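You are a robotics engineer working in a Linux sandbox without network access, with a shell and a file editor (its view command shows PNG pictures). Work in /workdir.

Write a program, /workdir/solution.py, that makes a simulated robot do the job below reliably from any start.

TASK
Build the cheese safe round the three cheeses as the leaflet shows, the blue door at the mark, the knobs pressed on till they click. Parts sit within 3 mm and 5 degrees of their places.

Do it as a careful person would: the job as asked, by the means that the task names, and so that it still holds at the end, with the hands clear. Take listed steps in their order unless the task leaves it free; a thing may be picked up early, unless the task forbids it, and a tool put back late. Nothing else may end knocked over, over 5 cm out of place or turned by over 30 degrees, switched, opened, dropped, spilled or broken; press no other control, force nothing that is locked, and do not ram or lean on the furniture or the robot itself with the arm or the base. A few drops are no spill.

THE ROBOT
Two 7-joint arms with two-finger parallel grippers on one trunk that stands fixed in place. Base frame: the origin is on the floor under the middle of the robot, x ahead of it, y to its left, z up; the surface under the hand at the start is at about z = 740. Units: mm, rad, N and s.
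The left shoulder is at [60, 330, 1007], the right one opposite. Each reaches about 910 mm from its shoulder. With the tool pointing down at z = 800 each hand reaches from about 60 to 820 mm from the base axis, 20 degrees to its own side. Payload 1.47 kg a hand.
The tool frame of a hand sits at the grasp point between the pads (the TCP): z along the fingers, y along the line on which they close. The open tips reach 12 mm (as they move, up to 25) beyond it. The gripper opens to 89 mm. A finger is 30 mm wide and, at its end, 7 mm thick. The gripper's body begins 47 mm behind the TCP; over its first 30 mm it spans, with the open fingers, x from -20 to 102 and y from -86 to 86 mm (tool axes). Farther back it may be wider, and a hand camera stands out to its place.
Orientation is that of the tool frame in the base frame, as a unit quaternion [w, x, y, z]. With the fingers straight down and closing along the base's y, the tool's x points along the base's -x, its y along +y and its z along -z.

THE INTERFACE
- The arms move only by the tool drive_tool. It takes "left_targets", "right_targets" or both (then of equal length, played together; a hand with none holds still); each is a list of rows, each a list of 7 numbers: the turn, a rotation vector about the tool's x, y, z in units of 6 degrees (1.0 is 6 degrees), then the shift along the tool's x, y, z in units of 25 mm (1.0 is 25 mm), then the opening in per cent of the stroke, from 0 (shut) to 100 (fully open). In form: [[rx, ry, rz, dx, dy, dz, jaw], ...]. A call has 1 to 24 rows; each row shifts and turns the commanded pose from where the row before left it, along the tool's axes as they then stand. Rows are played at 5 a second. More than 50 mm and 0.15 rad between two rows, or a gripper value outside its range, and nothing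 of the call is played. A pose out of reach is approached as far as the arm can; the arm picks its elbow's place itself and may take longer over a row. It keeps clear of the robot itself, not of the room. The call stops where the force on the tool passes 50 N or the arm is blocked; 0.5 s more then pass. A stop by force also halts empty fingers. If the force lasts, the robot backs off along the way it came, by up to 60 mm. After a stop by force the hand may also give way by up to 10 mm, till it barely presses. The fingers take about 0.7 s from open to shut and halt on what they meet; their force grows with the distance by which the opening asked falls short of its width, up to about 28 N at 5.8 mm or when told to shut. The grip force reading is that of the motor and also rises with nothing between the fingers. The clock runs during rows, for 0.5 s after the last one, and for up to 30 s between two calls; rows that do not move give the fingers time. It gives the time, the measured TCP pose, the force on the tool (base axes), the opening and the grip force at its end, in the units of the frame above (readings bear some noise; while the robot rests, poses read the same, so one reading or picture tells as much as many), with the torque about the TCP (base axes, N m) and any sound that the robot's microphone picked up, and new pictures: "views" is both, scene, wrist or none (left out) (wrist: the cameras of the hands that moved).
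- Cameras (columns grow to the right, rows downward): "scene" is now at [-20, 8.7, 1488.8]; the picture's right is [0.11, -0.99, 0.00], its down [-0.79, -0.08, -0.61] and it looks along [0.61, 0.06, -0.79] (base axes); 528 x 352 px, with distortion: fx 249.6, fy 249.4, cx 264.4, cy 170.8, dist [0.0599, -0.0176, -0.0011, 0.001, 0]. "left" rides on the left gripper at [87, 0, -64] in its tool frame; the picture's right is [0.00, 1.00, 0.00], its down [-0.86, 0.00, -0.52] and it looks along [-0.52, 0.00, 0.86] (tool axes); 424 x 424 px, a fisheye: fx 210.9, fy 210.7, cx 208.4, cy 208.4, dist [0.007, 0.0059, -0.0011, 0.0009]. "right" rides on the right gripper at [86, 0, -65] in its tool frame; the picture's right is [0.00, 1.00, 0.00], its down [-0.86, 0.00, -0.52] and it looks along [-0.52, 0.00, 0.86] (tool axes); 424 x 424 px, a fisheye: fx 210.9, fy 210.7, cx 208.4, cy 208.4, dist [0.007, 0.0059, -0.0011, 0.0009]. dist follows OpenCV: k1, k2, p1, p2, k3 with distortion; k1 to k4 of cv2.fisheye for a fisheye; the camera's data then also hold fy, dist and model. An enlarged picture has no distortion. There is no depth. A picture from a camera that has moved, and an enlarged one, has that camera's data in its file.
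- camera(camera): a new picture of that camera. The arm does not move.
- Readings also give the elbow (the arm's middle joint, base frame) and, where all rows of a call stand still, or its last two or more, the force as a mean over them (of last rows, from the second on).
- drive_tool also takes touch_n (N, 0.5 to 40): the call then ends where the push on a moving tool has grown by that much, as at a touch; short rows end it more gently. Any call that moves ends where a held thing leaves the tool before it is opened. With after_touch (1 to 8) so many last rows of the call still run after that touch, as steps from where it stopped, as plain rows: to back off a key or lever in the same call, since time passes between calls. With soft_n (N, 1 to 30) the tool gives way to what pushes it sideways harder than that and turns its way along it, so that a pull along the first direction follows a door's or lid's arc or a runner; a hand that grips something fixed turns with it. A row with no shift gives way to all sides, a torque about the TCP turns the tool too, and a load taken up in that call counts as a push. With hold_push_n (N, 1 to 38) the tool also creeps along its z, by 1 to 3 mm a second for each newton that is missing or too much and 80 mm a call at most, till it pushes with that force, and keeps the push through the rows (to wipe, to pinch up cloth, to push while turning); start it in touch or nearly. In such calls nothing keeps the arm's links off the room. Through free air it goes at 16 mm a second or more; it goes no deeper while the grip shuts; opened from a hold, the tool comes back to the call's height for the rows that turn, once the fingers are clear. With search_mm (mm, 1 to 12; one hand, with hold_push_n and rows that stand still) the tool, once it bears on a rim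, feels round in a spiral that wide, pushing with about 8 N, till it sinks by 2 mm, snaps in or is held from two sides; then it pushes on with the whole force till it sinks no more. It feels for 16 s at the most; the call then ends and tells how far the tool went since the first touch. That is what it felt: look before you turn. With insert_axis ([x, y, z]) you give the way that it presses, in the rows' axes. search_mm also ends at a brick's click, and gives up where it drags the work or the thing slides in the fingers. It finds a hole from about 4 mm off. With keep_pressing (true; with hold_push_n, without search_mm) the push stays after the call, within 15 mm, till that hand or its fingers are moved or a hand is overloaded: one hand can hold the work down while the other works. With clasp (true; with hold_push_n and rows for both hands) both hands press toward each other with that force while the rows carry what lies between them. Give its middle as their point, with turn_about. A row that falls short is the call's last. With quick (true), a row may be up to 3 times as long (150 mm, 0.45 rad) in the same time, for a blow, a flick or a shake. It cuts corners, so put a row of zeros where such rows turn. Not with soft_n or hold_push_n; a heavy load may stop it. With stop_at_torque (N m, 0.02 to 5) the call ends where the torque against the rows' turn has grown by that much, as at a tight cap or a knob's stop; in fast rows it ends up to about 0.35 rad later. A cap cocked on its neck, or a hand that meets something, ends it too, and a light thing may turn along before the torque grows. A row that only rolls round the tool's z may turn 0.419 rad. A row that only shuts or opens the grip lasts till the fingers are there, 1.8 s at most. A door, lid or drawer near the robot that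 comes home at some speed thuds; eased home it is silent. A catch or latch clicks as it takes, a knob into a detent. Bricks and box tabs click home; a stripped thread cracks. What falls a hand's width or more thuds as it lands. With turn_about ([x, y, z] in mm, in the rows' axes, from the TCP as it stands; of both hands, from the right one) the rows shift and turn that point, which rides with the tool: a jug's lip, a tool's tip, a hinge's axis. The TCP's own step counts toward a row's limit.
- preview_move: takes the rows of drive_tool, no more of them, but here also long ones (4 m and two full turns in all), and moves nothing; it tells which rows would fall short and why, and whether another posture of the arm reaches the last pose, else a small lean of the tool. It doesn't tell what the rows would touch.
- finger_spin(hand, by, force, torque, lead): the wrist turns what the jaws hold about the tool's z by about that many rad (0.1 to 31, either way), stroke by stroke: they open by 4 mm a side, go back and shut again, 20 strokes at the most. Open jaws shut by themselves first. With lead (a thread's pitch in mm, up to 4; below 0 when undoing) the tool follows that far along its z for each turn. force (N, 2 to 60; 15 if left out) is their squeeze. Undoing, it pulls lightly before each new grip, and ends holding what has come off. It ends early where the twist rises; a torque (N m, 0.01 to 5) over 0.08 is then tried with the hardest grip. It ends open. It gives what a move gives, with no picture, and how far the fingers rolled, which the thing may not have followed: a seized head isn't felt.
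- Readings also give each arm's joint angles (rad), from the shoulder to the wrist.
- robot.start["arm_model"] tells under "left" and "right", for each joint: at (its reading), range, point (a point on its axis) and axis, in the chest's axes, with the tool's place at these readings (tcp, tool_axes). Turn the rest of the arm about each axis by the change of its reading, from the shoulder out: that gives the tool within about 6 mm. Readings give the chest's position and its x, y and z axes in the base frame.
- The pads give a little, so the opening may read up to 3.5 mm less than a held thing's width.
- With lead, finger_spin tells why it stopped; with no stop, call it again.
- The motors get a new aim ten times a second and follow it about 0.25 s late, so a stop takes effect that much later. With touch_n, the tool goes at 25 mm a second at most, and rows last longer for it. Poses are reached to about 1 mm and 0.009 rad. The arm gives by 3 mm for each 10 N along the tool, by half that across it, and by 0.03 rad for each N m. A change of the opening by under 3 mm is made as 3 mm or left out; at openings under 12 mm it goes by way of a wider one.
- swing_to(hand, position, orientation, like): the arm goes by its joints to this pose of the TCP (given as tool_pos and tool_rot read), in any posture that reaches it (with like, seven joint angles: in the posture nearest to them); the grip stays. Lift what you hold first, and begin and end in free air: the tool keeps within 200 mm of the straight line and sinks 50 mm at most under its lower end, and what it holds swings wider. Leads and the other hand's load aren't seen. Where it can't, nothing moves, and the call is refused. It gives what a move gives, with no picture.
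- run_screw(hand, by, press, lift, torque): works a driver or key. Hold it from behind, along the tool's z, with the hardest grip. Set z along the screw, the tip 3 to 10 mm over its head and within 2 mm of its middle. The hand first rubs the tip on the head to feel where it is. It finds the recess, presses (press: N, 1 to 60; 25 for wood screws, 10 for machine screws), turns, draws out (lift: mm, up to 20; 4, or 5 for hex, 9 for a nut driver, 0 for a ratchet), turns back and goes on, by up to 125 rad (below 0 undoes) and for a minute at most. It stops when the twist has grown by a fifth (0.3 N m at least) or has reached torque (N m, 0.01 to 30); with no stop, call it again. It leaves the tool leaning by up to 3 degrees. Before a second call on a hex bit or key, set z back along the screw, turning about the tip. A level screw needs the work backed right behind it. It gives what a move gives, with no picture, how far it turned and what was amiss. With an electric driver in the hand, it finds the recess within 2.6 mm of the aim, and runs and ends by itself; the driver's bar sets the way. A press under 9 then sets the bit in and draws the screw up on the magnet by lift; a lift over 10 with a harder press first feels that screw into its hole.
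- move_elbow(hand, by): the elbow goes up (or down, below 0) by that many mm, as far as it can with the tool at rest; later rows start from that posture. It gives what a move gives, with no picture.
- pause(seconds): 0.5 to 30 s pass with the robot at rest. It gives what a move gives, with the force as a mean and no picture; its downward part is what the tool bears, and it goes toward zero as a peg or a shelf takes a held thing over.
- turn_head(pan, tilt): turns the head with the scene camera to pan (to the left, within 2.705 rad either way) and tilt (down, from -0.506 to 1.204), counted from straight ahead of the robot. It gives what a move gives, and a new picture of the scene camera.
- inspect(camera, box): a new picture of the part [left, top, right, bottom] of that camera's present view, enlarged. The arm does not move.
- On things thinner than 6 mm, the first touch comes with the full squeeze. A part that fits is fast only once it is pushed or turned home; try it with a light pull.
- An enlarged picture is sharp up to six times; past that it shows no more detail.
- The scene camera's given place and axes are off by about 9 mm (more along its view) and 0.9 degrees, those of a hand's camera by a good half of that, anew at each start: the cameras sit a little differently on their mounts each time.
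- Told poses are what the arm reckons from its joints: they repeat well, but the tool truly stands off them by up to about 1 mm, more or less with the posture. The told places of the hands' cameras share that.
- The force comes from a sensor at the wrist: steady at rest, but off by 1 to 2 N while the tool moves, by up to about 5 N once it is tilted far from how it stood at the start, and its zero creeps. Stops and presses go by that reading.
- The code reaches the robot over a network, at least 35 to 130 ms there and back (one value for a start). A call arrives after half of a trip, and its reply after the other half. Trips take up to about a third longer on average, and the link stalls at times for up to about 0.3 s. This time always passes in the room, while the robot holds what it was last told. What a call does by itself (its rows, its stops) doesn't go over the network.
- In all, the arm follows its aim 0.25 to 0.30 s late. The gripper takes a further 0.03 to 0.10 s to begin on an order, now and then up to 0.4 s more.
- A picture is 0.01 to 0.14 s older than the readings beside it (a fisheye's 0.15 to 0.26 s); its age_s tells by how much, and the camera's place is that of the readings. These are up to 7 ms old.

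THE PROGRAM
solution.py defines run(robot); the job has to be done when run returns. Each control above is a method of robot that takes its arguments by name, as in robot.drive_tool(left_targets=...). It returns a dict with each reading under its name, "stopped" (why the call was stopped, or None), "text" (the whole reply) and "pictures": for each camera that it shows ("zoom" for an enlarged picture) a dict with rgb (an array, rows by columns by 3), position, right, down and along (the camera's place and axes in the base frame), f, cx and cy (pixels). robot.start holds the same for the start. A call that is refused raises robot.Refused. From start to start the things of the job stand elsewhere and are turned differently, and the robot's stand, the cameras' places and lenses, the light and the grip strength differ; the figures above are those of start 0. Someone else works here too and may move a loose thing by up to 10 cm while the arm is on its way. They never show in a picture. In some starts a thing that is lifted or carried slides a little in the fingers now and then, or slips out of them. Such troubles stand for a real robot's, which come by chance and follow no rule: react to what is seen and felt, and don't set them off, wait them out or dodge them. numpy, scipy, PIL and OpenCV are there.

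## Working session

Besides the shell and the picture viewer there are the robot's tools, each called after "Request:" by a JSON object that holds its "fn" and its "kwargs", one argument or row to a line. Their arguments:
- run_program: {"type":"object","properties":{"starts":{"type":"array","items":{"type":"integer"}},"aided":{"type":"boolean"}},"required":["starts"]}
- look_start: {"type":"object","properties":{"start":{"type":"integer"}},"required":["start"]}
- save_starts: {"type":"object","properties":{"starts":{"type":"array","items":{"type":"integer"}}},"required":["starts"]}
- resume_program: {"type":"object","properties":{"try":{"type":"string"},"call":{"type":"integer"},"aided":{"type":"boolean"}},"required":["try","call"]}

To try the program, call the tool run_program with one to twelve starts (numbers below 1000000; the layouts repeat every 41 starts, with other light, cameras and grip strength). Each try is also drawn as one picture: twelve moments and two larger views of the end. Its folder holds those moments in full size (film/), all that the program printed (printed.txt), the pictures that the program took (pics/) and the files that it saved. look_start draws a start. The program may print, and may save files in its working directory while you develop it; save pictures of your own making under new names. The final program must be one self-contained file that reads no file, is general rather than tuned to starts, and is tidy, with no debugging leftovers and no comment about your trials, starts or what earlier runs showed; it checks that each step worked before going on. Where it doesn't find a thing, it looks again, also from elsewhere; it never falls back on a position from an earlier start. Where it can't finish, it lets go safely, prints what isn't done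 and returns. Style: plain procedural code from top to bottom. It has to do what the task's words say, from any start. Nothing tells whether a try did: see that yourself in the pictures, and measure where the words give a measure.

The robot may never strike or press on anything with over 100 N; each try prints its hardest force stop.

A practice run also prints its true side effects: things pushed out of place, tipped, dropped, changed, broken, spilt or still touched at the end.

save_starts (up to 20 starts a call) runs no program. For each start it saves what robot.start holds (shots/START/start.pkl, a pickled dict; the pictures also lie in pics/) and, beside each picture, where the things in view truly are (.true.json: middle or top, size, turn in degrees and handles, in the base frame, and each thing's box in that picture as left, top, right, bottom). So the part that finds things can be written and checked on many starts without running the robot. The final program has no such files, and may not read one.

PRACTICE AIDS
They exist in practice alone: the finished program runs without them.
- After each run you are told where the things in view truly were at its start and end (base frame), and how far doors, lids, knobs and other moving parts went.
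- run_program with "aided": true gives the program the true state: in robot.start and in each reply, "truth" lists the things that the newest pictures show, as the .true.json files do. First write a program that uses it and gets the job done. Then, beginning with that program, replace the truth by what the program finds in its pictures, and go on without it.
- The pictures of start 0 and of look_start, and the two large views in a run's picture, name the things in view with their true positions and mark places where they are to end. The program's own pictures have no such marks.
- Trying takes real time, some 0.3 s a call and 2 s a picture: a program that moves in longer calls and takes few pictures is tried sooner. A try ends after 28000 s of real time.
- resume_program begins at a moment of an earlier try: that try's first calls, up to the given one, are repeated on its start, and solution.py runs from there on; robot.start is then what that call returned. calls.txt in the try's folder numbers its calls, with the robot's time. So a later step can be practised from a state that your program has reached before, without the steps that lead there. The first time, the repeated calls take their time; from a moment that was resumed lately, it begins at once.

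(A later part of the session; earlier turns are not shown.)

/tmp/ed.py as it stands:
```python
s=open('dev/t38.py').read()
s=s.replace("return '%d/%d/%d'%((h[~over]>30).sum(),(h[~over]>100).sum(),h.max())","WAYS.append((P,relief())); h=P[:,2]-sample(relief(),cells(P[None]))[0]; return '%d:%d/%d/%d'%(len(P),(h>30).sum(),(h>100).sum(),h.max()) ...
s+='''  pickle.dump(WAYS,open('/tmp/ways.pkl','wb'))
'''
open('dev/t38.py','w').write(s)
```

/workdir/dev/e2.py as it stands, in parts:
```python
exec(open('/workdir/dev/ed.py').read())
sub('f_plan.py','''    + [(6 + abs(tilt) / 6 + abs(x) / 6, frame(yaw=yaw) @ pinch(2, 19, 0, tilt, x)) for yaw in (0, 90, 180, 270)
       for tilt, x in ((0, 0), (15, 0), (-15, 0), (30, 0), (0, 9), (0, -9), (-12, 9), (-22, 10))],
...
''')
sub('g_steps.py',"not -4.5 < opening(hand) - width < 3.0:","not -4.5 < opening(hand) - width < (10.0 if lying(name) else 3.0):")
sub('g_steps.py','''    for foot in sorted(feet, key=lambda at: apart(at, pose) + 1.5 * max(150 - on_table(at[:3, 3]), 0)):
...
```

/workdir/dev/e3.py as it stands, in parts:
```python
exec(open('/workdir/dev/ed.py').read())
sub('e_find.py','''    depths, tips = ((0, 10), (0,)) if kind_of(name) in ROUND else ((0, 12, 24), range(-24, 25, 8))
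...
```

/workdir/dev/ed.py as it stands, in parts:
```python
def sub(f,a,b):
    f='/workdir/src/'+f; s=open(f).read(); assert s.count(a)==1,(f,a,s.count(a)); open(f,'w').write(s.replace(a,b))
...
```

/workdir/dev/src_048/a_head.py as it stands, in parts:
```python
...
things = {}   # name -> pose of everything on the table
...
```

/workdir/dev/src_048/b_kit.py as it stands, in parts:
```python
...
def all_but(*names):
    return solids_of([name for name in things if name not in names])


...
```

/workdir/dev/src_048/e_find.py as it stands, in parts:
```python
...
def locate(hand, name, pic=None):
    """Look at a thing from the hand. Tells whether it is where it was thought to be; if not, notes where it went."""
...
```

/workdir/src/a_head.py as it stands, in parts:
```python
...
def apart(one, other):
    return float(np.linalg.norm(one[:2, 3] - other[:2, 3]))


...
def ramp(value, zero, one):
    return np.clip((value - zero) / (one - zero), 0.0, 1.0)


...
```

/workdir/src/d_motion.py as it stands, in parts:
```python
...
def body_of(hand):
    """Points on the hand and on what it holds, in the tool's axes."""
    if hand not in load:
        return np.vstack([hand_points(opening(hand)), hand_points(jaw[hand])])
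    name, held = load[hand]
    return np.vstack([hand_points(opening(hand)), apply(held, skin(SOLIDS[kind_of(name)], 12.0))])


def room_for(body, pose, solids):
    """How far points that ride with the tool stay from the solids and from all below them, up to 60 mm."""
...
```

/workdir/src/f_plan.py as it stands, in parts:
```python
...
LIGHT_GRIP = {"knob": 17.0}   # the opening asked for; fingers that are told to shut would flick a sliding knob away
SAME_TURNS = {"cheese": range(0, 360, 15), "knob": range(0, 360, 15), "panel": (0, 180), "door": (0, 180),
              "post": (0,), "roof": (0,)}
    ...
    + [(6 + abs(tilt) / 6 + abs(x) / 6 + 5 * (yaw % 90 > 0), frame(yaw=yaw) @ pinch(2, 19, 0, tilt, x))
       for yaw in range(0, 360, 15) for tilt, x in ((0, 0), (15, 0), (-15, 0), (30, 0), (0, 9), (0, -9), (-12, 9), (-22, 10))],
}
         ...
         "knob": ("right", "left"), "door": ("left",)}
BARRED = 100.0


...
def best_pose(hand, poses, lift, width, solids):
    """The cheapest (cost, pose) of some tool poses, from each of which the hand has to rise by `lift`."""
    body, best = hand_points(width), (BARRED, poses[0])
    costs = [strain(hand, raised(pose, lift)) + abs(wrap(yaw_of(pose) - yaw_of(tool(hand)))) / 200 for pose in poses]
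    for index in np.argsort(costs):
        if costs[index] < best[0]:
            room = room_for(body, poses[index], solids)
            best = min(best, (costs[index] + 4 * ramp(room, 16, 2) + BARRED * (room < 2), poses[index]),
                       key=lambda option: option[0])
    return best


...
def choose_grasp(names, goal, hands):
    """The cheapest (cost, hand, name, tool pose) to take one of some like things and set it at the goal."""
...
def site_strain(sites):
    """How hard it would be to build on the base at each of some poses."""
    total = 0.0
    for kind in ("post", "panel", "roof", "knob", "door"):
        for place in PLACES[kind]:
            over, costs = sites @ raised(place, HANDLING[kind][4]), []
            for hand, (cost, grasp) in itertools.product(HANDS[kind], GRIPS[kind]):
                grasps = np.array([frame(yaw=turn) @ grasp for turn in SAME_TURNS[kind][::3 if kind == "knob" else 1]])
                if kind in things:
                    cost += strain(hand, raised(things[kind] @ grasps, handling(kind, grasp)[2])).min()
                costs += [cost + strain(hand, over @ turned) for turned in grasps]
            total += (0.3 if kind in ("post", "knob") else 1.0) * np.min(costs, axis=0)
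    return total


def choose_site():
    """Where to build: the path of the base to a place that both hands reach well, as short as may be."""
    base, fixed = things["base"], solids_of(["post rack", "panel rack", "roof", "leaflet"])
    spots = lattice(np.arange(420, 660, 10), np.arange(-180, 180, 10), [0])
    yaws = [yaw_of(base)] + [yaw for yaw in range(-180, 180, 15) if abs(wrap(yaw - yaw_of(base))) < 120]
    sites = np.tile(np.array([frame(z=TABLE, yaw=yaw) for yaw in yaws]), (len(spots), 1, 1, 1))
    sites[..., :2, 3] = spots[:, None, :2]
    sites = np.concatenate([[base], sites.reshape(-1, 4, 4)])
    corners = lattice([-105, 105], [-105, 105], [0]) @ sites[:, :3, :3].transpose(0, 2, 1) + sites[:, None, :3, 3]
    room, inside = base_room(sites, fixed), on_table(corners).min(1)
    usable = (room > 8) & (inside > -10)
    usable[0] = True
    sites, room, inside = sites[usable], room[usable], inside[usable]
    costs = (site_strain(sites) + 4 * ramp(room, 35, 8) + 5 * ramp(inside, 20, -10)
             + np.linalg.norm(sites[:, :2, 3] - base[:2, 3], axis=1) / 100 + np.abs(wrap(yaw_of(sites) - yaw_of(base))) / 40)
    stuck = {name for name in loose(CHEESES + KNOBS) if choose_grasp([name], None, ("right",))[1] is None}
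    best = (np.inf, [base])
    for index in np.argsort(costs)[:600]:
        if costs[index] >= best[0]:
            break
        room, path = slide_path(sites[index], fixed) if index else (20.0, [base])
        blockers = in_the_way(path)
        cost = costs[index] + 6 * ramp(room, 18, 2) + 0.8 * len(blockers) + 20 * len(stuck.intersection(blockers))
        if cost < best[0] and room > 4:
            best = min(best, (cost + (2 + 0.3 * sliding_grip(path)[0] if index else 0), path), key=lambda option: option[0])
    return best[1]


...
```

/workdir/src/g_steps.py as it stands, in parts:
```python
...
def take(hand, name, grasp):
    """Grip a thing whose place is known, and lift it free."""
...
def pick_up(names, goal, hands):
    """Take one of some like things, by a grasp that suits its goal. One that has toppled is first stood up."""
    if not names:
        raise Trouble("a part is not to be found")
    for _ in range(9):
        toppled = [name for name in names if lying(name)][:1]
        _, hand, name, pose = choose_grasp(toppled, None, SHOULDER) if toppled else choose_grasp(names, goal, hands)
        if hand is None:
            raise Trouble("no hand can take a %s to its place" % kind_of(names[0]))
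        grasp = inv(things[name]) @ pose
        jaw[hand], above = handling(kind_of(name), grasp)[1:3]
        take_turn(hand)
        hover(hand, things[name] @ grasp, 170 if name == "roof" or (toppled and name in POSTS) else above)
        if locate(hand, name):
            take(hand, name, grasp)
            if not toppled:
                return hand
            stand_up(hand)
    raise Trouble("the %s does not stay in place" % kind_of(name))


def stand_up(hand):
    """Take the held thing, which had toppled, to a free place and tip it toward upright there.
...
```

```bash
cd /workdir && cat src/e_find.py
```

```text
# ---------------------------------------------------------------- finding things

def zoom(camera, eye, points):
    """An enlarged picture of the part of a camera's view that shows the points."""
    lens = link["lens", camera]
    size = np.array(lens["soft"].shape[1::-1], float)
    local = apply(inv(eye), points)
    flat = np.clip(local[:, :2] / np.maximum(local[:, 2:], 1.0), -1.3, 1.3)
    half = size * max(np.max(np.ptp(flat, axis=0) / size) / 2, (0.33 if camera in SHOULDER else 0.15) / size[1])
    window = (flat.min(0) + flat.max(0)) / 2 + half * np.array([[-1, -1], [1, -1], [1, 1], [-1, 1]])
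    pixels = np.clip(project(lens, np.eye(4), np.c_[window, np.ones(4)]), 0, size)
    left, top = np.maximum(pixels[0], [pixels[3, 0], pixels[1, 1]])
    right, bottom = np.minimum(pixels[2], [pixels[1, 0], pixels[3, 1]])
    if min(right - left, bottom - top) < 20:
        return picture(call("camera", camera=camera)["pictures"][camera], camera)
    return picture(call("inspect", camera=camera, box=[left, top, right, bottom])["pictures"]["zoom"], camera)


def look(hand, points=None):
    """A picture from a hand at rest: the whole view, or enlarged round the points."""
    call("pause", seconds=0.5)
    if points is None:
        return picture(call("camera", camera=hand)["pictures"][hand], hand)
    return zoom(hand, tool(hand) @ link["holder", hand] @ twist(mount[hand]), points)


def overview():
    """Pictures of the table from the head."""
    whole = link["head"] = picture(call("turn_head", pan=next(link["pans"]), tilt=0.85)["pictures"]["scene"], "scene")
    tiles = [lattice(xs, ys, [TABLE, TABLE + 60]) for xs in ((260, 610), (590, 980))
             for ys in ((-650, -210), (-230, 210), (190, 630))]
    return [whole] + [zoom("scene", eye_of(whole), tile) for tile in tiles]


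def riders(name):
    return [other for other in things if seat.get(other) == name]


def relocate(name, pose):
    """Note a thing's new place; what stands in it goes along. Once the roof is on, it stands for the whole safe."""
    if name == "roof" and name in fitted:
        name, pose = "base", pose @ inv(things[name]) @ things["base"]
    for other in riders(name):
        things[other] = pose @ inv(things[name]) @ things[other]
    things[name] = pose


def pattern(name):
    """The coloured patches of a thing together with all that stands in it."""
    others, kind = riders(name), kind_of(name)
    return (ON_WOOD if kind in ROUND and footing(name)[2, 3] > TABLE + 5 else PATCHES)[kind] + [
        (colour, 2 * weight / max(len(others), 4), np.round(apply(inv(things[name]) @ things[other], points)))
        for other in others for colour, weight, points in PATCHES[kind_of(other)] if weight > 0]


def loose(names):
    return [name for name in names if name in things and name not in seat]


def missing():
    held = [name for name, _ in load.values()]
    return [name for name in LARGE + CHEESES + KNOBS + sorted(fallen.intersection(POSTS)) if name not in [*things, *held]]


def find_edge(pics):
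    xs, ys = np.arange(150.0, 700.0, 2.0), np.arange(-300.0, 301.0, 20.0)
    green = cv2.erode(plan_view(pics, "green", xs, ys, TABLE - 35), np.ones((7, 1), np.uint8)) > 0.7
    link["edge"] = theilslopes(xs[green.argmax(0)] - 6, ys, method="joint")[:2]


def forget(name):
    for other in riders(name) + [name]:
        del things[other]
        seat.pop(other, None)


def accounted_for():
    return all_but() + [(pose, box(-12, 12, -12, 12, 0, KNOB_TOP)) for pose in refuted]


def survey(pics):
    """Look in pictures for the things whose places are not known."""
    survey_roof(pics)
    for name in [name for name in missing() if name in LARGE]:
        things[name] = np.eye(4)
        for other, place in RACKED.get(name, {}).items():
            things[other], seat[other] = place, name
        sweep = {"leaflet": 44, "post rack": 90}.get(name, 180)
        (score, pose), = spot(pics, pattern(name), TOP, np.arange(-sweep, sweep, 3) - 90)
        relocate(name, pose)
        if score < LEAST_SCORE[name]:
            forget(name)
    for kind in ROUND:
        wanted = [name for name in missing() if kind_of(name) == kind]
        if wanted:
            found = spot(pics, PATCHES[kind], TOP, count=len(wanted), known=accounted_for())
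            things.update({name: pose for name, (score, pose) in zip(wanted, found) if score > LEAST_SCORE[kind]})
    survey_tops(pics)
    survey_posts(pics)


def top_of_safe():
    return "roof" if "roof" in fitted else "base"


def survey_roof(pics):
    """Look for the fallen roof near where it fell: on the table, and on the posts."""
    if "roof" in fallen and "roof" not in things:
        (x, y), yaws = link["fell"][:2, 3], yaw_of(link["fell"]) + np.arange(-45, 46, 3)
        score, pose = max((spot(pics, PATCHES["roof"], (x - 180, x + 180, y - 180, y + 180), yaws, z=z)[0]
                           for z in (TABLE, TABLE + BASE_TOP + POST_TOP + 10)), key=lambda found: found[0])
        if score > 0.5:
            things["roof"] = pose


def survey_tops(pics):
    """Look for fallen cheeses and knobs on the roof and on the open base."""
    for holder, name in itertools.product(sorted({"roof", top_of_safe()}), sorted(fallen)):
        if holder in things and kind_of(name) in ROUND and name not in things:
            (x, y, z), solid = things[holder][:3, 3], SOLIDS[holder][0]
            found = spot(pics, ON_WOOD[kind_of(name)], (x - 145, x + 145, y - 145, y + 145), count=5,
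                         z=z + solid[1, 2], known=accounted_for())
            found = [pose for score, pose in found if score > 0.5 and np.abs((inv(things[holder]) @ pose)[:2, 3]).max() < 100]
            if found:
                things[name] = found[0]


def survey_posts(pics):
    """Look for a fallen post. From afar it looks much the same lying or standing, so both are tried in turn."""
    for name in [name for name in missing() if name in POSTS]:
        lean = 0 if len(refuted) % 2 else 90
        (score, pose), = spot(pics, FALLEN_POST[lean], TOP, TURNS, known=accounted_for())
        if score > 0.55:
            things[name] = pose @ resting("post", lean)


def fit_large(pics, name):
    """Fit a large thing where it is thought to be, and round about. Gives the best pose and the share of its edges
    that was found. Lying far off counts against a fit, most of all for the safe, which is measured at each step."""
    home, toll = things[name], 0.02 if name == top_of_safe() else 0.003
    best, most = (home, 0.0), 0.0
    for x, y, spans in [(0, 0, (1.5,))] + [(x, y, (7, 2)) for x, y in itertools.product((0, -11, 11), repeat=2)]:
        pose = frame(x, y) @ home
        for span in spans:
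            relocate(name, pose)
            pose, share = fit(pics, name, pose, [span, span, 0, 0, 0, 0.7 * span], [span, span, 0.5, 0.1, 0.1, 2],
                              others=all_but(name) + carried())
            pose = upright(pose, home[2, 3])
        merit = share - toll * apart(pose, home)
        if merit > most + 0.015:
            best, most = (pose, share), merit
        if most > 1 - max(0.05, 6 * toll) and len(spans) > 1:
            break
    relocate(name, home)
    return best


def refine(pics, name):
    """Better the place of a large thing by its edges in the head's enlarged pictures."""
    pose, share = fit_large(pics[1:], name)
    if share > 0.6:
        relocate(name, pose)


def follow(pics, name):
    """Look whether a thing has been moved a little way, and note where to. Tells whether it has."""
    (x, y, z), yaw, known = footing(name)[:3, 3], yaw_of(footing(name)), all_but(name, *riders(name))
    yaws = [yaw] if kind_of(name) in ROUND else yaw + np.arange(-45, 46, 3)
    (stays, _), = spot(pics, pattern(name), (x - 3, x + 3, y - 3, y + 3), [yaw], z=z, known=known)
    (score, pose), = spot(pics, pattern(name), (x - 135, x + 135, y - 135, y + 135), yaws, z=z, known=known)
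    if score < max(LEAST_SCORE[kind_of(name)], stays + 0.1):
        return False
    relocate(name, pose)
    return True


def on_table(points):
    """How far points lie behind the table's front edge."""
    return points[..., 0] - np.polyval(link["edge"], points[..., 1])


def adjust(camera, pics, poses, spread, base_known):
    """Find the error of a camera's place, and with it the base's place, from the base's edges in its pictures.
    `spread` is what the camera's shift, its turn and the arm's own error in each view may amount to."""
    scale = np.r_[np.repeat(spread[:2], 3), np.full(3, 0.01 if base_known else 1e3), np.full(3 * len(pics), spread[2])]
    matches = [edge_matches(pic, pose, *outline(pic, "base", pose, EDGES["base"], []), 2, True)
               for pic, pose in zip(pics, poses)]

    def misses(values):
        base = things["base"] @ frame(values[6], values[7], 0, values[8])
        eyes = [frame(*error) @ pic["told"] @ twist(values[:6]) for pic, error in zip(pics, values[9:].reshape(-1, 3))]
        pixels = np.concatenate([((project(pic, eye, apply(base, points)) - found) * normals).sum(1)
                                 for pic, eye, (points, found, normals) in zip(pics, eyes, matches)])
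        return np.r_[pixels / (1 + (pixels / 0.5) ** 2) ** 0.25, values / scale]

    solved = least_squares(misses, np.r_[mount[camera], np.zeros(len(scale) - 6)], x_scale="jac")
    mount[camera] = solved.x[:6]
    relocate("base", things["base"] @ frame(solved.x[6], solved.x[7], 0, solved.x[8]))
    return max(np.median(np.abs(solved.fun)) / 0.6, np.abs(solved.x[9:]).max() / 2.5) < 1


def corners_of(solids, margin):
    return np.vstack([apply(pose, lattice(*(solid + [[-margin], [margin]]).T)) for pose, solid in solids])


def carried():
    return [(tool(hand) @ held, solid) for hand, (name, held) in load.items() for solid in SOLIDS[kind_of(name)]]


def fit_base(pics, pose, depth, others=()):
    """Lay the base on pictures from a camera whose place is not yet known: it may be nearer or farther by `depth`."""
    way = (eye_of(pics[0]) - pose)[:3, 3]
    return max((fit(pics, "base", frame(*way / np.linalg.norm(way) * nearer) @ pose, [9, 9, 0, 0, 0, 4], [9, 9, 9, 1, 1, 4],
                    others=others) for nearer in np.linspace(-depth, depth, 9)), key=lambda found: found[1])


def calibrate(hand):
    """Look at the base from four sides to learn how the hand's camera sits."""
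    pics, poses = [], []
    for turn, aside in ((-85, 0), (-25, 70), (25, -70), (85, 0)):
        facing = heading(hand, grip(*things["base"][:3, 3]))
        view = frame(*things["base"][:2, 3], 0, facing) @ grip(-10, aside, TABLE + 245, turn)
        travel(hand, within_reach(hand, view, 15))
        pic = look(hand, corners_of(solids_of(["base"]), 20))
        x, y = things["base"][:2, 3]
        (_, pose), = spot([pic], PATCHES["base"], (x - 130, x + 130, y - 130, y + 130), TURNS)
        pose, share = fit_base([pic], pose, 22, all_but("base"))
        if share < 0.7:
            raise Trouble("the %s camera does not see the base" % hand)
        if apart(pose, things["base"]) > 20:
            relocate("base", upright(pose, TABLE))
        pics.append(pic)
        poses.append(pose)
    relocate("base", upright(poses[-1], TABLE))
    if not adjust(hand, pics, poses, (5.0, 0.35, 0.5), False):
        mount[hand] = np.zeros(6)
        raise Trouble("the views of the base do not agree")


def register_head(pics):
    """Learn how the head's camera sits from the base, whose place is known."""
    mount["scene"] = np.zeros(6)
    (_, pose), = spot(pics, PATCHES["base"], TOP, TURNS)
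    tiles = [pic for pic in pics[1:] if len(outline(pic, "base", pose, EDGES["base"], [])[0]) > 40]
    pose, _ = fit_base(tiles, pose, 52)
    for _ in range(2):
        adjust("scene", tiles, [pose] * len(tiles), (10.0, 0.7, 0.01), True)
        pose, share = fit(tiles, "base", things["base"], [2, 2, 0, 0, 0, 1], [3, 3, 3, 1, 1, 1])
    if share < 0.8:
        raise Trouble("the head does not see the base plainly")


def recognise_round(pic, name, others):
    """Measure a cheese or knob, whether it stands or has toppled."""
    kind, (x, y, z) = kind_of(name), footing(name)[:3, 3]
    (score, foot), = spot([pic], pattern(name), (x - 15, x + 15, y - 15, y + 15), [yaw_of(footing(name))], 1, 1.5, z, others)
    span, best, most = 0.65 * ROUND[kind][2][0], None, 0.7
    for lean, lift in RESTS[kind]:
        if lift and not BASE_TOP - 1 < z - TABLE < BASE_TOP + 1:
            continue
        rest, turning = raised(resting(kind, lean), lift), 0 < lean < 180
        for turn in range(0, 360, 30) if turning else (0,):
            start = foot @ frame(yaw=turn) @ rest
            pose, share = fit([pic], kind, start, [span, span, 0, 0, 0, 18 * turning],
                              [4, 4, 2, turning, 2 * turning, 18 * turning], others=others, pivot=inv(rest))
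            if share > most + 0.03 * turning:
                best, most = raised(pose, start[2, 3] - pose[2, 3]), share
        if lean == 0 and most > 0.84:
            break
    return best if score + most > 0.5 * LEAST_SCORE[kind] + 0.65 else None


def recognise_fallen_roof(pic, others):
    """Measure the roof where it may lie flat, on the tips of the pins, or askew on something."""
    level = upright(things["roof"], TABLE + (BASE_TOP + POST_TOP) * (things["roof"][2, 3] > TABLE + 100))
    starts = [level, raised(level, PIN_TOP - POST_TOP)] + [level @ twist([0, 0, 11, x, y, 0]) for x, y, _ in circle(0, 0, 7, 0, 8)]
    for span in (16, 5):
        found = sorted((fit([pic], "roof", start, [span, span, 0, 0, 0, span / 3], [span, span, 6, 3, 3, 2], others=others)
                        for start in starts), key=lambda one: -one[1])
        starts = [pose for pose, _ in found[:3]]
    return starts[0] if found[0][1] > 0.6 else None


def recognise_fallen_post(pic, name, others):
    """Measure a post that stands on its tenon, or that lies either way round, flat or with one end propped up."""
    if not lying(name):
        pose, share = max((fit([pic], "post", things[name] @ frame(yaw=turn), [14, 14, 0, 0, 0, 9], others=others)
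                           for turn in range(-45, 45, 15)), key=lambda one: one[1])
        return turned_by_grooves(pic, pose) if share > 0.6 else None
    (x, y), flat = footing(name)[:2, 3], resting("post", 90)
    yaws = yaw_of(footing(name)) + np.arange(-15, 16, 2.5)
    (_, foot), = spot([pic], FALLEN_POST[90], (x - 30, x + 30, y - 30, y + 30), yaws, 1, 2.0, TABLE, others)
    found = []
    for end, slope, roll in itertools.product((0, 180), (0, 9, -9, 18, -18), (0, 90, 180, 270)):
        start = foot @ frame(0, 0, 65 * abs(np.sin(np.radians(slope))), end) @ pitch(slope) @ flat @ frame(yaw=roll)
        pose, share = fit([pic], "post", start, [16, 8, 0, 0, 0, 5], [8, 4, abs(slope) / 2, 1, abs(slope) / 3, 3],
                          WHOLE_POST, others, frame(yaw=-roll) @ inv(flat))
        found.append((share - 0.05 * (slope != 0), pose @ frame(yaw=-roll)))
    merit, pose = max(found, key=lambda one: one[0])
    return pose if merit > 0.5 else None


def recognise_racked(pic, name, others):
    """Measure a post or sheet in its rack. A sheet may lean to either side of its slot."""
    kind, place = kind_of(name), things[seat[name]] @ RACKED[seat[name]][name]
    if kind == "post":
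        pose, share = fit([pic], kind, place, [3, 3, 0, 0, 0, 2], others=others)
        return turned_by_grooves(pic, pose) if share > 0.4 else None
    found = [fit([pic], kind, place @ twist([0, 0, 0, lean, 0, 0]), [1, 4, 0, 0, 0, 2], others=others) for lean in (0, 2.7, -2.7)]
    pose, share = max(found, key=lambda one: one[1] - 0.02 * lean_of(one[0]))
    return pose if share > 0.55 else None


def recognise(pic, name):
    """Measure a thing close to where it is thought to be. Gives its pose, or None."""
    kind, others = kind_of(name), all_but(name) + carried()
    if kind in ROUND:
        return recognise_round(pic, name, others)
    if name == "roof" and name in fallen:
        return recognise_fallen_roof(pic, others)
    if kind == "post" and name not in seat:
        return recognise_fallen_post(pic, name, others)
    if seat.get(name) in RACKED:
        return recognise_racked(pic, name, others)
    if kind in HELD_EDGES:
        pose, share = fit([pic], kind, things[name], [3, 3, 0, 0, 0, 3], edges=HELD_EDGES[kind], others=others)
    else:
        pose, share = fit_large([pic], name)
    return pose if share > 0.55 + 0.2 * (apart(pose, things[name]) > 8) else None


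def locate(hand, name, pic=None):
    """Look at a thing from the hand. Tells whether it is where it was thought to be; if not, notes where it went."""
    if seat.get(name) in RACKED and not locate(hand, seat[name]):
        return False
    points = corners_of(solids_of([name]), 18)
    points[:, 2] = np.maximum(points[:, 2], points[:, 2].max() - 60)
    pic, before = pic or look(hand, points), things[name]
    pose = recognise(pic, name)
    if pose is not None:
        turned = np.linalg.norm(untwist(inv(before) @ pose)[3:])
        near = apart(pose, before) < 18 + 12 * (kind_of(name) in ROUND) and turned < 20
        relocate(name, pose)
        return near
    if name not in fallen and follow([look(hand)], seat.get(name, name)):
        return False
    if kind_of(name) in PROFILES and name not in seat:
        refuted.append(footing(name))
        forget(name)
    elif name in fallen:
        forget(name)
    raise Trouble("the %s is not where it was" % kind_of(name))


def fit_load(hand, pic, held, span, slack):
    """Lay the held thing on a picture, first across the jaws and then between them. Gives its pose in the
    tool's axes and its merit: the share of its edges that was found, less a little for having slid,
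    most of all sideways."""
    name, before = load[hand]
    kind, pose = kind_of(name), tool(hand) @ held
    free = np.array([1, 1, 1, 1, kind not in ROUND, 1])
    across = np.array([0, 1, 0, 1, 0, 1])
    for wide, near in ((span * across, slack * across), (span * free * (1 - across), slack * free)):
        pose, share = fit([pic], kind, pose, wide, near, HELD_EDGES.get(kind), all_but(), inv(held))
    slide = untwist(inv(tool(hand)) @ pose @ inv(before))
    way = tool(hand)[:3, :3] @ slide[:3]
    return inv(tool(hand)) @ pose, share - 0.003 * (abs(way[2]) + 3 * np.hypot(*way[:2]) + abs(slide[4]))


def search_load(hand, pic, slack):
    """Find the held thing in a picture, wherever in the jaws it may have slid."""
    name, held = load[hand]
    depths, tips = ((0, 10), (0,)) if kind_of(name) in ROUND else (range(0, 45, 11), range(-24, 25, 8))
    starts = [twist([x, 0, z, 0, tip, 0]) @ held for x in (0, -10, 10) for z in depths for tip in tips]
    for count in (6, 2, 1):
        found = sorted((fit_load(hand, pic, start, [6, 0, 7, 0, 5, 0], slack) for start in starts), key=lambda one: -one[1])
        starts = [pose for pose, _ in found[:count]]
    if found[0][1] < (0.58 if pic["camera"] == "scene" else 0.45):
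        raise Trouble("the %s is not seen in the fingers" % kind_of(name))
    load[hand] = name, starts[0]


def edge_on(hand):
    """Whether the hand holds a sheet by its faces, so that its camera sees only the edge, which tells little."""
    name, held = load[hand]
    return kind_of(name) in ("panel", "door") and not by_ends(name, inv(held))


def between_pads(held):
    """The pose of a sheet in the tool's axes, laid flat into the middle of the jaws."""
    pose = twist([0, 0, 0, *np.degrees(np.cross(held[:3, 1], [0, held[1, 1], 0]))]) @ held
    return frame(y=-pose[1, 3]) @ pose


def measure_load(hand):
    """See how the held thing lies in the fingers now."""
    name, held = load[hand]
    pic = look(hand, corners_of(carried(), 12))
    if edge_on(hand):
        load[hand] = name, fit_load(hand, pic, between_pads(held), [0, 2, 0, 0, 0, 0], [0.5, 1, 0, 0.5, 0, 0.7])[0]
    else:
        search_load(hand, pic, [2, 1, 2, 0.5, 2, 0.7])
    link["hanging"] = force(hand)[2]


def wake(robot):
    link.update({"robot": robot, "now": dict(robot.start), "heard": "", "at work": "right", "bound for": (None, None),
                 "pans": itertools.cycle((0.0, 0.1, -0.1))})
    for camera, raw in robot.start["pictures"].items():
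        link["lens", camera], mount[camera] = picture(raw, camera), np.zeros(6)
    for hand in SHOULDER:
        link["holder", hand], jaw[hand] = inv(tool(hand)) @ link["lens", hand]["told"], STROKE
```

```bash
cd /workdir && cat dev/inject.py dev/x_inj.py dev/hooks.py dev/full.py dev/log.sh dev/t34.py dev/ed.py; ls runs | tail -30
```

```text
# ---- drop injection (dev only)
PLAN=[]
def layout():
    L=pickle.load(open('/workdir/dev/layouts.pkl','rb')); b=[t for t in link['robot'].start['truth'] if 'base' in t['name']][0]
    return min(L,key=lambda s:np.linalg.norm(L[s][0]['base'][:2,3]-b['centre'][:2])+abs(wrap(yaw_of(L[s][0]['base'])-b['yaw'])))
def truths(kind):
    r=_call2("turn_head",pan=0.0,tilt=0.85)
    return [(np.round(t['centre']).astype(int).tolist(),t['tilt']) for t in r.get('truth',[]) if kind in t['name'] and (kind!='cheese' or 'round' in t['name'])]
_call2=call
def call(command,**a):
    hand=link['at work']; key=hand+'_targets'
    if command=='drive_tool' and PLAN and hand in load and key in a and kind_of(load[hand][0])==PLAN[0][0]:
        kind,where,dist,height=PLAN[0]; names=[f.name for f in traceback.extract_stack()]
        if where in names and any(n.startswith('put_') for n in names):
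            p=tool(hand); goal=link['bound for'][0]; rows=a[key]
            for i,r in enumerate(rows):
                p=p@twist(np.r_[np.array(r[3:6])*25,np.array(r[:3])*6]); q=p@load[hand][1]
                if apart(q,goal)<dist and q[2,3]>TABLE+height:
                    PLAN.pop(0); wide=(opening(hand)+9)/STROKE*100
                    a=dict(a); a.pop('touch_n',None); (i>15 and _call2(command,**{key:rows[:i]})); a[key]=rows[:i]*(i<=15)+[r[:6]+[wide]]+[[0]*6+[wide]]*2+[[0]*6+[r[6]]]*4
                    print('@@ inject',kind,where,dist,height,'at',q[:3,3].round(),'goal',goal[:3,3].round(),'base',things['base'][:2,3].round())
                    DBG['dropped']=kind; break
    return _call2(command,**a)
_la=look_again
def look_again():
    k=DBG.pop('dropped',None)
    if k: clear_hand(); print('@@ truth',k,truths(k))
    _la(); print('@@ found',[(n,things[n][:3,3].round().tolist()) for n in sorted(fallen) if n in things])
_wake=wake
def wake(robot):
    _wake(robot); PLAN[:]=PLANS.get(layout(),[]); print('@@ layout',layout(),PLAN)
K=lambda w,d,h:('knob',w,d,h); R=lambda w,d,h=0:('roof',w,d,h); C=lambda w,d,h=0:('cheese',w,d,h); P=lambda d,h=0:('post','travel',d,h)
PLANS={1:[C('travel',90),K('travel',400,150),K('travel',30,150)],
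 2:[P(280),P(150),K('settle',9,0),K('travel',400,190)],
 3:[P(240),K('travel',8,150),K('travel',60,150)],
 5:[C('travel',50),K('travel',400,100),K('lower',9,0)],
 10:[P(60),K('travel',45,150),K('travel',400,190)],
 16:[C('travel',120),K('travel',400,190),K('travel',20,150)],
 18:[C('travel',200),K('travel',400,190),K('travel',8,150)],
 19:[K('travel',70,150),K('settle',9,0),K('travel',400,190)],
 4:[C('travel',25)],7:[K('travel',150,0)],9:[C('travel',300)],11:[K('travel',100,100)]}
_rf=recognise_fallen_post
def recognise_fallen_post(pic,name,others):
    global fit
    f,fit=fit,_fit
    pickle.dump(({k:v for k,v in pic.items() if k not in('soft','colours')},name,others,dict(things),dict(mount)),open(f"lie{DBG['calls']:03d}.pkl",'wb'))
    try: r=_rf(pic,name,others)
    finally: fit=f
    print('@@ fallen post',DBG['calls'],None if r is None else (r[:3,3].round(1),r[:3,2].round(2),tru(r,'post')))
    return r
trace('stand_up',lambda h:str(np.array(link['now'][h+'_joint angles'])))
# ---- dev hooks
import pickle, time, traceback
from PIL import Image
np.set_printoptions(precision=2,suppress=True,linewidth=200)
DBG={'n':0,'calls':0,'save':True,'t0':time.time(),'verbose':True}
def draw(pic,items,k=1.5):
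    im=cv2.resize(np.asarray(pic['rgb']),None,fx=k,fy=k,interpolation=cv2.INTER_CUBIC)
    for (kind,pose,edges,others),col in items:
        pts,_=outline(pic,kind,pose,EDGES.get(kind) if edges is None else edges,list(others))
        if len(pts):
            for u in project(pic,eye_of(pic),apply(pose,pts)): cv2.circle(im,tuple(np.rint(((u+.5)*k-.5)*16).astype(int).tolist()),12,col,-1,cv2.LINE_AA,4)
    return im
_fit=fit
def fit(pics,kind,pose,span,slack=None,edges=None,others=(),pivot=np.eye(4)):
    Q,sh=_fit(pics,kind,pose,span,slack,edges,others,pivot); DBG['n']+=1
    print(f"  [{DBG['calls']}] fit#{DBG['n']} {kind} d{untwist(inv(pose@pivot)@Q@pivot)} share {sh:.2f} at {Q[:3,3]} {yaw_of(Q):.1f}")
    if DBG['save']:
        Image.fromarray(draw(pics[0],[((kind,Q,edges,others),(255,0,255))])).save(f"fit{DBG['n']:03d}.jpg",quality=88)
        slim=[{k:v for k,v in p.items() if k not in('soft','colours')} for p in pics]
        if len(pics)==1: pickle.dump((slim,kind,pose,span,slack,edges,others,pivot,dict(mount)),open(f"fit{DBG['n']:03d}.pkl",'wb'))
    return Q,sh
_call=call
def call(command,**a):
    DBG['calls']+=1
    r=_call(command,**a)
    snd=[l for l in r.get('text','').split('\n') if any(w in l.lower() for w in('sound','click','thud','heard','slid','slip','out of reach'))]
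    if (r.get('stopped') and ('as much as was asked' not in r['stopped'] or a.get('touch_n') in (8.0,20.0,6.0))) or snd: print(f"  [{DBG['calls']}] {command} t={r.get('time_s')} stopped={str(r.get('stopped'))[:150]} {snd}")
    return r
def keep(label):
    st=dict(link={k:v for k,v in link.items() if k not in("robot","pans")},jaw=jaw,mount=mount,things=things,seat=seat,load=load,fitted=fitted,calls=DBG['calls'])
    pickle.dump(st,open(f'state_{label}.pkl','wb')); print(f"== {label}: call {DBG['calls']} t={link['now']['time_s']} real {time.time()-DBG['t0']:.0f} q {np.array(link['now'][link['at work']+'_joint angles'])[:3]}")
def restore(robot,path):
    st=pickle.load(open(path,'rb'))
    for k in('link','jaw','mount','things','seat','load'): globals()[k].update(st[k])
    fitted[:]=st.get('fitted',[]); link.setdefault('bound for',(None,None)); link.setdefault("heard",""); link["pans"]=itertools.cycle((0.1,-0.1,0.0)); link['robot']=robot; DBG['calls']=st['calls']
def show():
    print(' | '.join(f"{n} {p[0,3]:.1f},{p[1,3]:.1f},{yaw_of(p):.1f}" for n,p in things.items()))
def trace(name,extra=lambda *a,**k:''):
    f=globals()[name]
    def g(*a,**k):
        r=f(*a,**k); h=a[0] if a and isinstance(a[0],str) and a[0] in SHOULDER else None
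        s=f" pos {tool(h)[:3,3]} F {force(h)} w {opening(h)} g {link['now'][h+'_gripper_force']}" if h else ''
        print(f"  [{DBG['calls']}] {name} t={link['now']['time_s']} {[round(float(x),1) if not isinstance(x,str) else x for x in a if isinstance(x,(str,int,float))]} -> {round(r,2) if isinstance(r,float) else str(r)[:17] if isinstance(r,(str,bool,np.bool_)) else ''}{s} {extra(*a,**k)}")
        return r
    globals()[name]=g
for n in('set_jaw','lower'): trace(n)
trace('adjust',lambda c,*a:f"{mount[c]} {things['base'][:2,3]} {yaw_of(things['base']):.2f}")
trace('settle',lambda h,goal,point=(0,0,0),*a,**k:f"miss {(apply(goal,point)-apply(tool(h)@load[h][1],point))@goal[:3,:3]} rot {untwist(inv(goal)@tool(h)@load[h][1])[3:]}")
trace('dip'); trace('press')
_mo=mouth_of
def mouth_of(g):
    m,h=_mo(g); print('  mouth',untwist(inv(g)@m),'half',round(h,2)); return m,h
MID={'cheese':18,'post':67.5,'panel':64,'door':83,'knob':10.5,'roof':17}
def tru(pose,kind):
    T=[t for t in link['now'].get('truth',[]) if t['name'].split('_')[0].split(' ')[0]==kind or kind in t['name'] and 'rack' not in t['name']]
    if not T: return ''
    m=(pose@frame(z=MID[kind]))[:3,3]; t=min(T,key=lambda t:np.linalg.norm(np.array(t['centre'])-m))
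    return f"truth-belief {np.array(t['centre'])-m}"
_fl=fit_load
def fit_load(*a):
    global fit
    f,fit=fit,_fit
    try: r=_fl(*a)
    finally: fit=f
    DBG['merit']=r[1]; return r
def _note(what,hand,before,pic):
    name,held=load[hand]; DBG['n']+=1
    print(f"  [{DBG['calls']}] {what}#{DBG['n']} {name} slid {untwist(held@inv(before))} merit {DBG['merit']:.2f} {tru(tool(hand)@held,kind_of(name))}")
    k=kind_of(name); Image.fromarray(draw(pic,[((k,tool(hand)@held,HELD_EDGES.get(k),all_but()),(255,0,255))])).save(f"fit{DBG['n']:03d}.jpg",quality=88)
    pickle.dump(({k:v for k,v in pic.items() if k not in('soft','colours')},hand,name,before,tool(hand),dict(things),dict(mount)),open(f"held{DBG['n']:03d}.pkl",'wb'))
_sl=search_load
def search_load(hand,pic,slack):
    b=load[hand][1]
    try: _sl(hand,pic,slack)
    finally: _note('head' if pic['camera']=='scene' else 'hand',hand,b,pic)
_lk=look
def look(*a):
    DBG['pic']=_lk(*a); return DBG['pic']
_ml=measure_load
def measure_load(hand):
    n,b=load[hand]; _ml(hand)
    if kind_of(n)=='panel': _note('edge',hand,b,DBG['pic'])
# ---- dev tail
_persist=persist
DBG['step']=0; DBG['skip']=0
def persist(step,*a):
    DBG['step']+=1
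    if DBG['step']<=DBG['skip']: return
    label=f"{DBG['step']:02d}"
    what=step.__name__+(' '+kind_of(a[0][0]) if step.__name__=='install' else '')
    print('## step',label,what)
    r=_persist(step,*a); keep(label)
    if DBG['step']<=2: show()
    return r
_init=Trouble.__init__
def _tinit(self,*a):
    DBG.setdefault('tr',[]).append((DBG['calls'],a[0][:50])); _init(self,*a); fr=traceback.extract_stack()[:-1]
    print(f"!! [{DBG['calls']}] t={link['now']['time_s']} TROUBLE {a} in",' < '.join(f.name for f in fr[::-1][:6]))
Trouble.__init__=_tinit
_cg=choose_grasp
def choose_grasp(names,goal,hands):
    r=_cg(names,goal,hands)
    if goal is not None and r[1]: print(f"  [{DBG['calls']}] grasp cost {r[0]:.1f} {r[1]} {r[2]} at {things[r[2]][:3,3]} tilt {np.degrees(np.arccos(min(1,-r[3][2,2]))):.0f}")
    return r
_cs=choose_site
def choose_site():
    p=_cs(); print('  site',p[-1][:2,3],'from',p[0][:2,3],'turn',round(wrap(yaw_of(p[-1])-yaw_of(p[0]))),'strain',site_strain(p[-1][None]),in_the_way(p)); return p
_fo=follow
def follow(pics,name):
    b=things[name][:2,3].copy(); r=_fo(pics,name); print(f"  [{DBG['calls']}] follow {name} {r} {b} -> {things[name][:2,3]}")
    if DBG['save']: pickle.dump([{k:v for k,v in p.items() if k not in('soft','colours')} for p in pics],open(f"follow{DBG['calls']:03d}.pkl",'wb'))
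    return r
_ov=overview
def overview():
    pics=_ov(); pickle.dump([{k:v for k,v in p.items() if k not in('soft','colours')} for p in pics],open(f"survey{DBG['calls']:03d}.pkl",'wb')); return pics
_run=run
RESUME=None
def run(robot):
    global wake
    if RESUME:
        DBG['skip']=RESUME[1]; wake=lambda r: restore(r,f'/workdir/runs/{RESUME[0]}/state_{RESUME[1]:02d}.pkl')
    try: _run(robot)
    except Exception: traceback.print_exc(file=__import__('sys').stdout); print('!! CRASH')
    show(); print(('.'*999+'\n')*3+'== end',link['now']['time_s'],'real',round(time.time()-DBG['t0']),'fitted',len(fitted),'troubles',DBG.get('tr'))
#!/bin/bash
# log.sh RUN from to  (steps)
r=$(ls -d /workdir/runs/$1*|head -1)
awk -v a="## step $(printf %02d $2)" -v b="## step $(printf %02d $(($3+1)))" 'index($0,a)==1{p=1} index($0,b)==1{p=0} p' $r/printed.txt | grep -v '^\.\.\.\.' | sed -E 's/ +/ /g; s/\[ /[/g; s/ \]/]/g; s/-0\. /0 /g; s/0\. /0 /g' | cut -c1-${W:-170}
# can a fallen knob be taken near the safe / anywhere?
exec(open('/workdir/dev/off.py').read())
rng=np.random.default_rng(int(sys.argv[1])); res=[]
for f in sorted(glob.glob('/workdir/runs/04[01]_*/state_13.pkl')):
    st=pickle.load(open(f,'rb'))
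    for k in('link','jaw','mount','things','seat','load'): globals()[k].clear(); globals()[k].update(st[k])
    fitted[:]=st['fitted']; base=things['base']; name='knob 1'; seat.pop(name,None)
    for i in range(8):
        side=rng.integers(4)*90; d=rng.choice([10.5,14,20,30,45,70]); s=rng.uniform(-110,110); ly=i%2
        foot=base@frame(yaw=side)@frame(105+d+2*ly,s)@frame(yaw=rng.uniform(0,360))
        things[name]=foot@resting('knob',90) if ly else frame(*foot[:3,3])
        if distance_to(foot[:3,3]+[0,0,10],all_but(name))<9.4 or on_table(foot[:3,3])<5: continue
        t=time.time(); r=choose_grasp([name],None,SHOULDER) if ly else choose_grasp([name],base@PLACES['knob'][rng.integers(4)],HANDS['knob'])
        r2=choose_grasp([name],None,SHOULDER) if r[1] is None and not ly else r
        face=wrap(yaw_of(base)+side); res.append((d,ly,r[1] is not None,r2[1] is not None))
        if r[1] is None: print(f[-24:-13],'d',d,'lying',ly,'face',round(face),foot[:2,3].round(),'nogoal',r2[1],'room',distance_to(foot[:3,3]+[0,0,10],all_but(name,'base',*riders('base'))).round(),f'{time.time()-t:.1f}s',flush=True)
res=np.array(res,float)
for d in np.unique(res[:,0]): print(d,[f"{res[(res[:,0]==d)&(res[:,1]==l),2].sum():.0f}/{((res[:,0]==d)&(res[:,1]==l)).sum()}" for l in(0,1)])
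def sub(f,a,b):
    f='/workdir/src/'+f; s=open(f).read(); assert s.count(a)==1,(f,a,s.count(a)); open(f,'w').write(s.replace(a,b))
def func(f,name,new):
    import re
    f='/workdir/src/'+f; s=open(f).read(); m=re.search(r'^def %s\(.*?(?=^\S|\Z)'%name,s,re.S|re.M); assert m,(f,name)
    rest=s[m.end():]
    open(f,'w').write(s[:m.start()]+(new.strip('\n')+'\n\n\n' if new else '')+rest)
044_start29
044_start30
044_start31
045_start1
046_start1
046_start10
046_start2
046_start3
046_start30
046_start5
047_start0
047_start15
047_start16
047_start18
047_start30
047_start46
047_start50
047_start56
048_start1
048_start10
048_start19
048_start2
048_start3
048_start45
048_start48
048_start5
048_start50
048_start52
048_start57
048_start59
```

```bash
cd /workdir && cat > /tmp/e1.py <<'EOF'
exec(open('/workdir/dev/ed.py').read())
sub('f_plan.py','"knob": range(0, 360, 15), "panel"','"knob": range(0, 360, 6), "panel"')
sub('f_plan.py','[::3 if kind == "knob" else 1]','[::6 if kind == "knob" else 1]')
sub('f_plan.py','''       for yaw in range(0, 360, 15) for tilt, x in ((0, 0), (15, 0), (-15, 0), (30, 0), (0, 9), (0, -9), (-12, 9), (-22, 10))],''',
'''       for yaw in range(0, 360, 10) for tilt, x in ((0, 0), (15, 0), (-15, 0), (30, 0), (0, 9), (0, -9), (-12, 9), (-22, 10))],''')
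sub('f_plan.py','''            best = min(best, (costs[index] + 4 * ramp(room, 16, 2) + BARRED * (room < 2), poses[index]),
                       key=lambda option: option[0])
''','''            tight = 4 * ramp(room, 16, 2) + (room < 2) * (40 - 8 * room)
            best = min(best, (costs[index] + tight, poses[index]), key=lambda option: option[0])
''')
sub('g_steps.py','''        if locate(hand, name):
            take(hand, name, grasp)
            if not toppled:
                return hand
            stand_up(hand)
''','''        if not locate(hand, name):
            continue
        if apart(things[name] @ grasp, pose) < 1.5 or room_for(body_of(hand), things[name] @ grasp, all_but(name)) > 2:
            take(hand, name, grasp)
            if not toppled:
                return hand
            stand_up(hand)
''')
EOF
python /tmp/e1.py && dev/build.sh && cat dev/off.py && (timeout 550 python dev/t34.py 1 2>&1 | tail -30)
```

```text
1961 solution.py
# offline loader
import sys, pickle, json, time, glob
from PIL import Image
for f in sorted(glob.glob('/workdir/src/[a-y]_*.py')): exec(compile(open(f).read(),f,'exec'))
np.set_printoptions(precision=2,suppress=True,linewidth=200)
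for c in('scene','left','right'): mount[c]=np.zeros(6)
def loadpic(path):
    d=json.load(open(path+'.json')); d['rgb']=np.array(Image.open(path+'.png').convert('RGB')); return d
def truth(s): return json.load(open(f'/workdir/shots/{s}/pics/000_scene.true.json'))['things']
def draw(pic,items,k=2):
    im=cv2.resize(np.asarray(pic['rgb']),None,fx=k,fy=k,interpolation=cv2.INTER_CUBIC)
    for kind,pose,edges in items:
        pts,_=outline(pic,kind,pose,EDGES.get(kind) if edges is None else edges,[])
        if len(pts):
            for u in project(pic,eye_of(pic),apply(pose,pts)): cv2.circle(im,tuple(np.rint(((u+.5)*k-.5)*16).astype(int).tolist()),14,(255,0,255),-1,cv2.LINE_AA,4)
    return im
def save(ims,cols,name='/workdir/dev/m.png'):
    h=max(i.shape[0] for i in ims); w=max(i.shape[1] for i in ims); rows=(len(ims)+cols-1)//cols
    M=np.zeros((rows*h,cols*w,3),np.uint8)
    for k,i in enumerate(ims): M[(k//cols)*h:(k//cols)*h+i.shape[0],(k%cols)*w:(k%cols)*w+i.shape[1]]=i
    Image.fromarray(M).save(name)
def replay(path):
    slim,kind,pose,span,slack,edges,others,pivot,m=pickle.load(open(path,'rb')); mount.update(m)
    pics=[dict(p,soft=cv2.GaussianBlur(np.asarray(p["rgb"], np.float32), (0, 0), 0.7)) for p in slim]
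    return pics,kind,pose,span,slack,edges,others,pivot
def misses(pic,kind,pose,edges=None,others=(),lit=False,reach=4):
    pts,ways=outline(pic,kind,pose,EDGES.get(kind) if edges is None else edges,list(others))
    pts,pix,nor=edge_matches(pic,pose,pts,ways,reach,lit)
    s=np.linalg.norm(sensitivity(pic,pose,pts,nor)[:,:3],axis=1)
    return pts,((pix-project(pic,eye_of(pic),apply(pose,pts)))*nor).sum(1)/s
040_start41 d 10.5 lying 1 face 89 [477.  59.] nogoal None room 14.0 2.1s
040_start60 d 70.0 lying 1 face -6 [692.  59.] nogoal None room 34.0 1.4s
041_start42 d 10.5 lying 0 face 8 [657. 163.] nogoal left room 62.0 4.0s
041_start42 d 10.5 lying 0 face 8 [665. 104.] nogoal None room 52.0 4.9s
10.5 ['6/8', '14/15']
14.0 ['8/8', '6/6']
20.0 ['5/5', '8/8']
30.0 ['5/5', '2/2']
45.0 ['5/5', '6/6']
70.0 ['8/8', '7/8']
```

```bash
cd /workdir && cat > /tmp/e1.py <<'EOF'
exec(open('/workdir/dev/ed.py').read())
sub('f_plan.py','''if choose_grasp([name], None, ("right",))[1] is None}''','''if choose_grasp([name], None, ("right",))[0] > TIGHT}''')
sub('f_plan.py','''(room < 2) * (40 - 8 * room)''','''(room < 2) * (TIGHT - 8 * room)''')
sub('f_plan.py','''BARRED = 100.0
''','''TIGHT, BARRED = 40.0, 100.0   # the costs of a pose that may graze something, and of one that cannot be taken
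''')
EOF
python /tmp/e1.py && dev/build.sh dev && rm -rf dev/src_049 && cp -r src dev/src_049
```

```text
2085 solution.py
```

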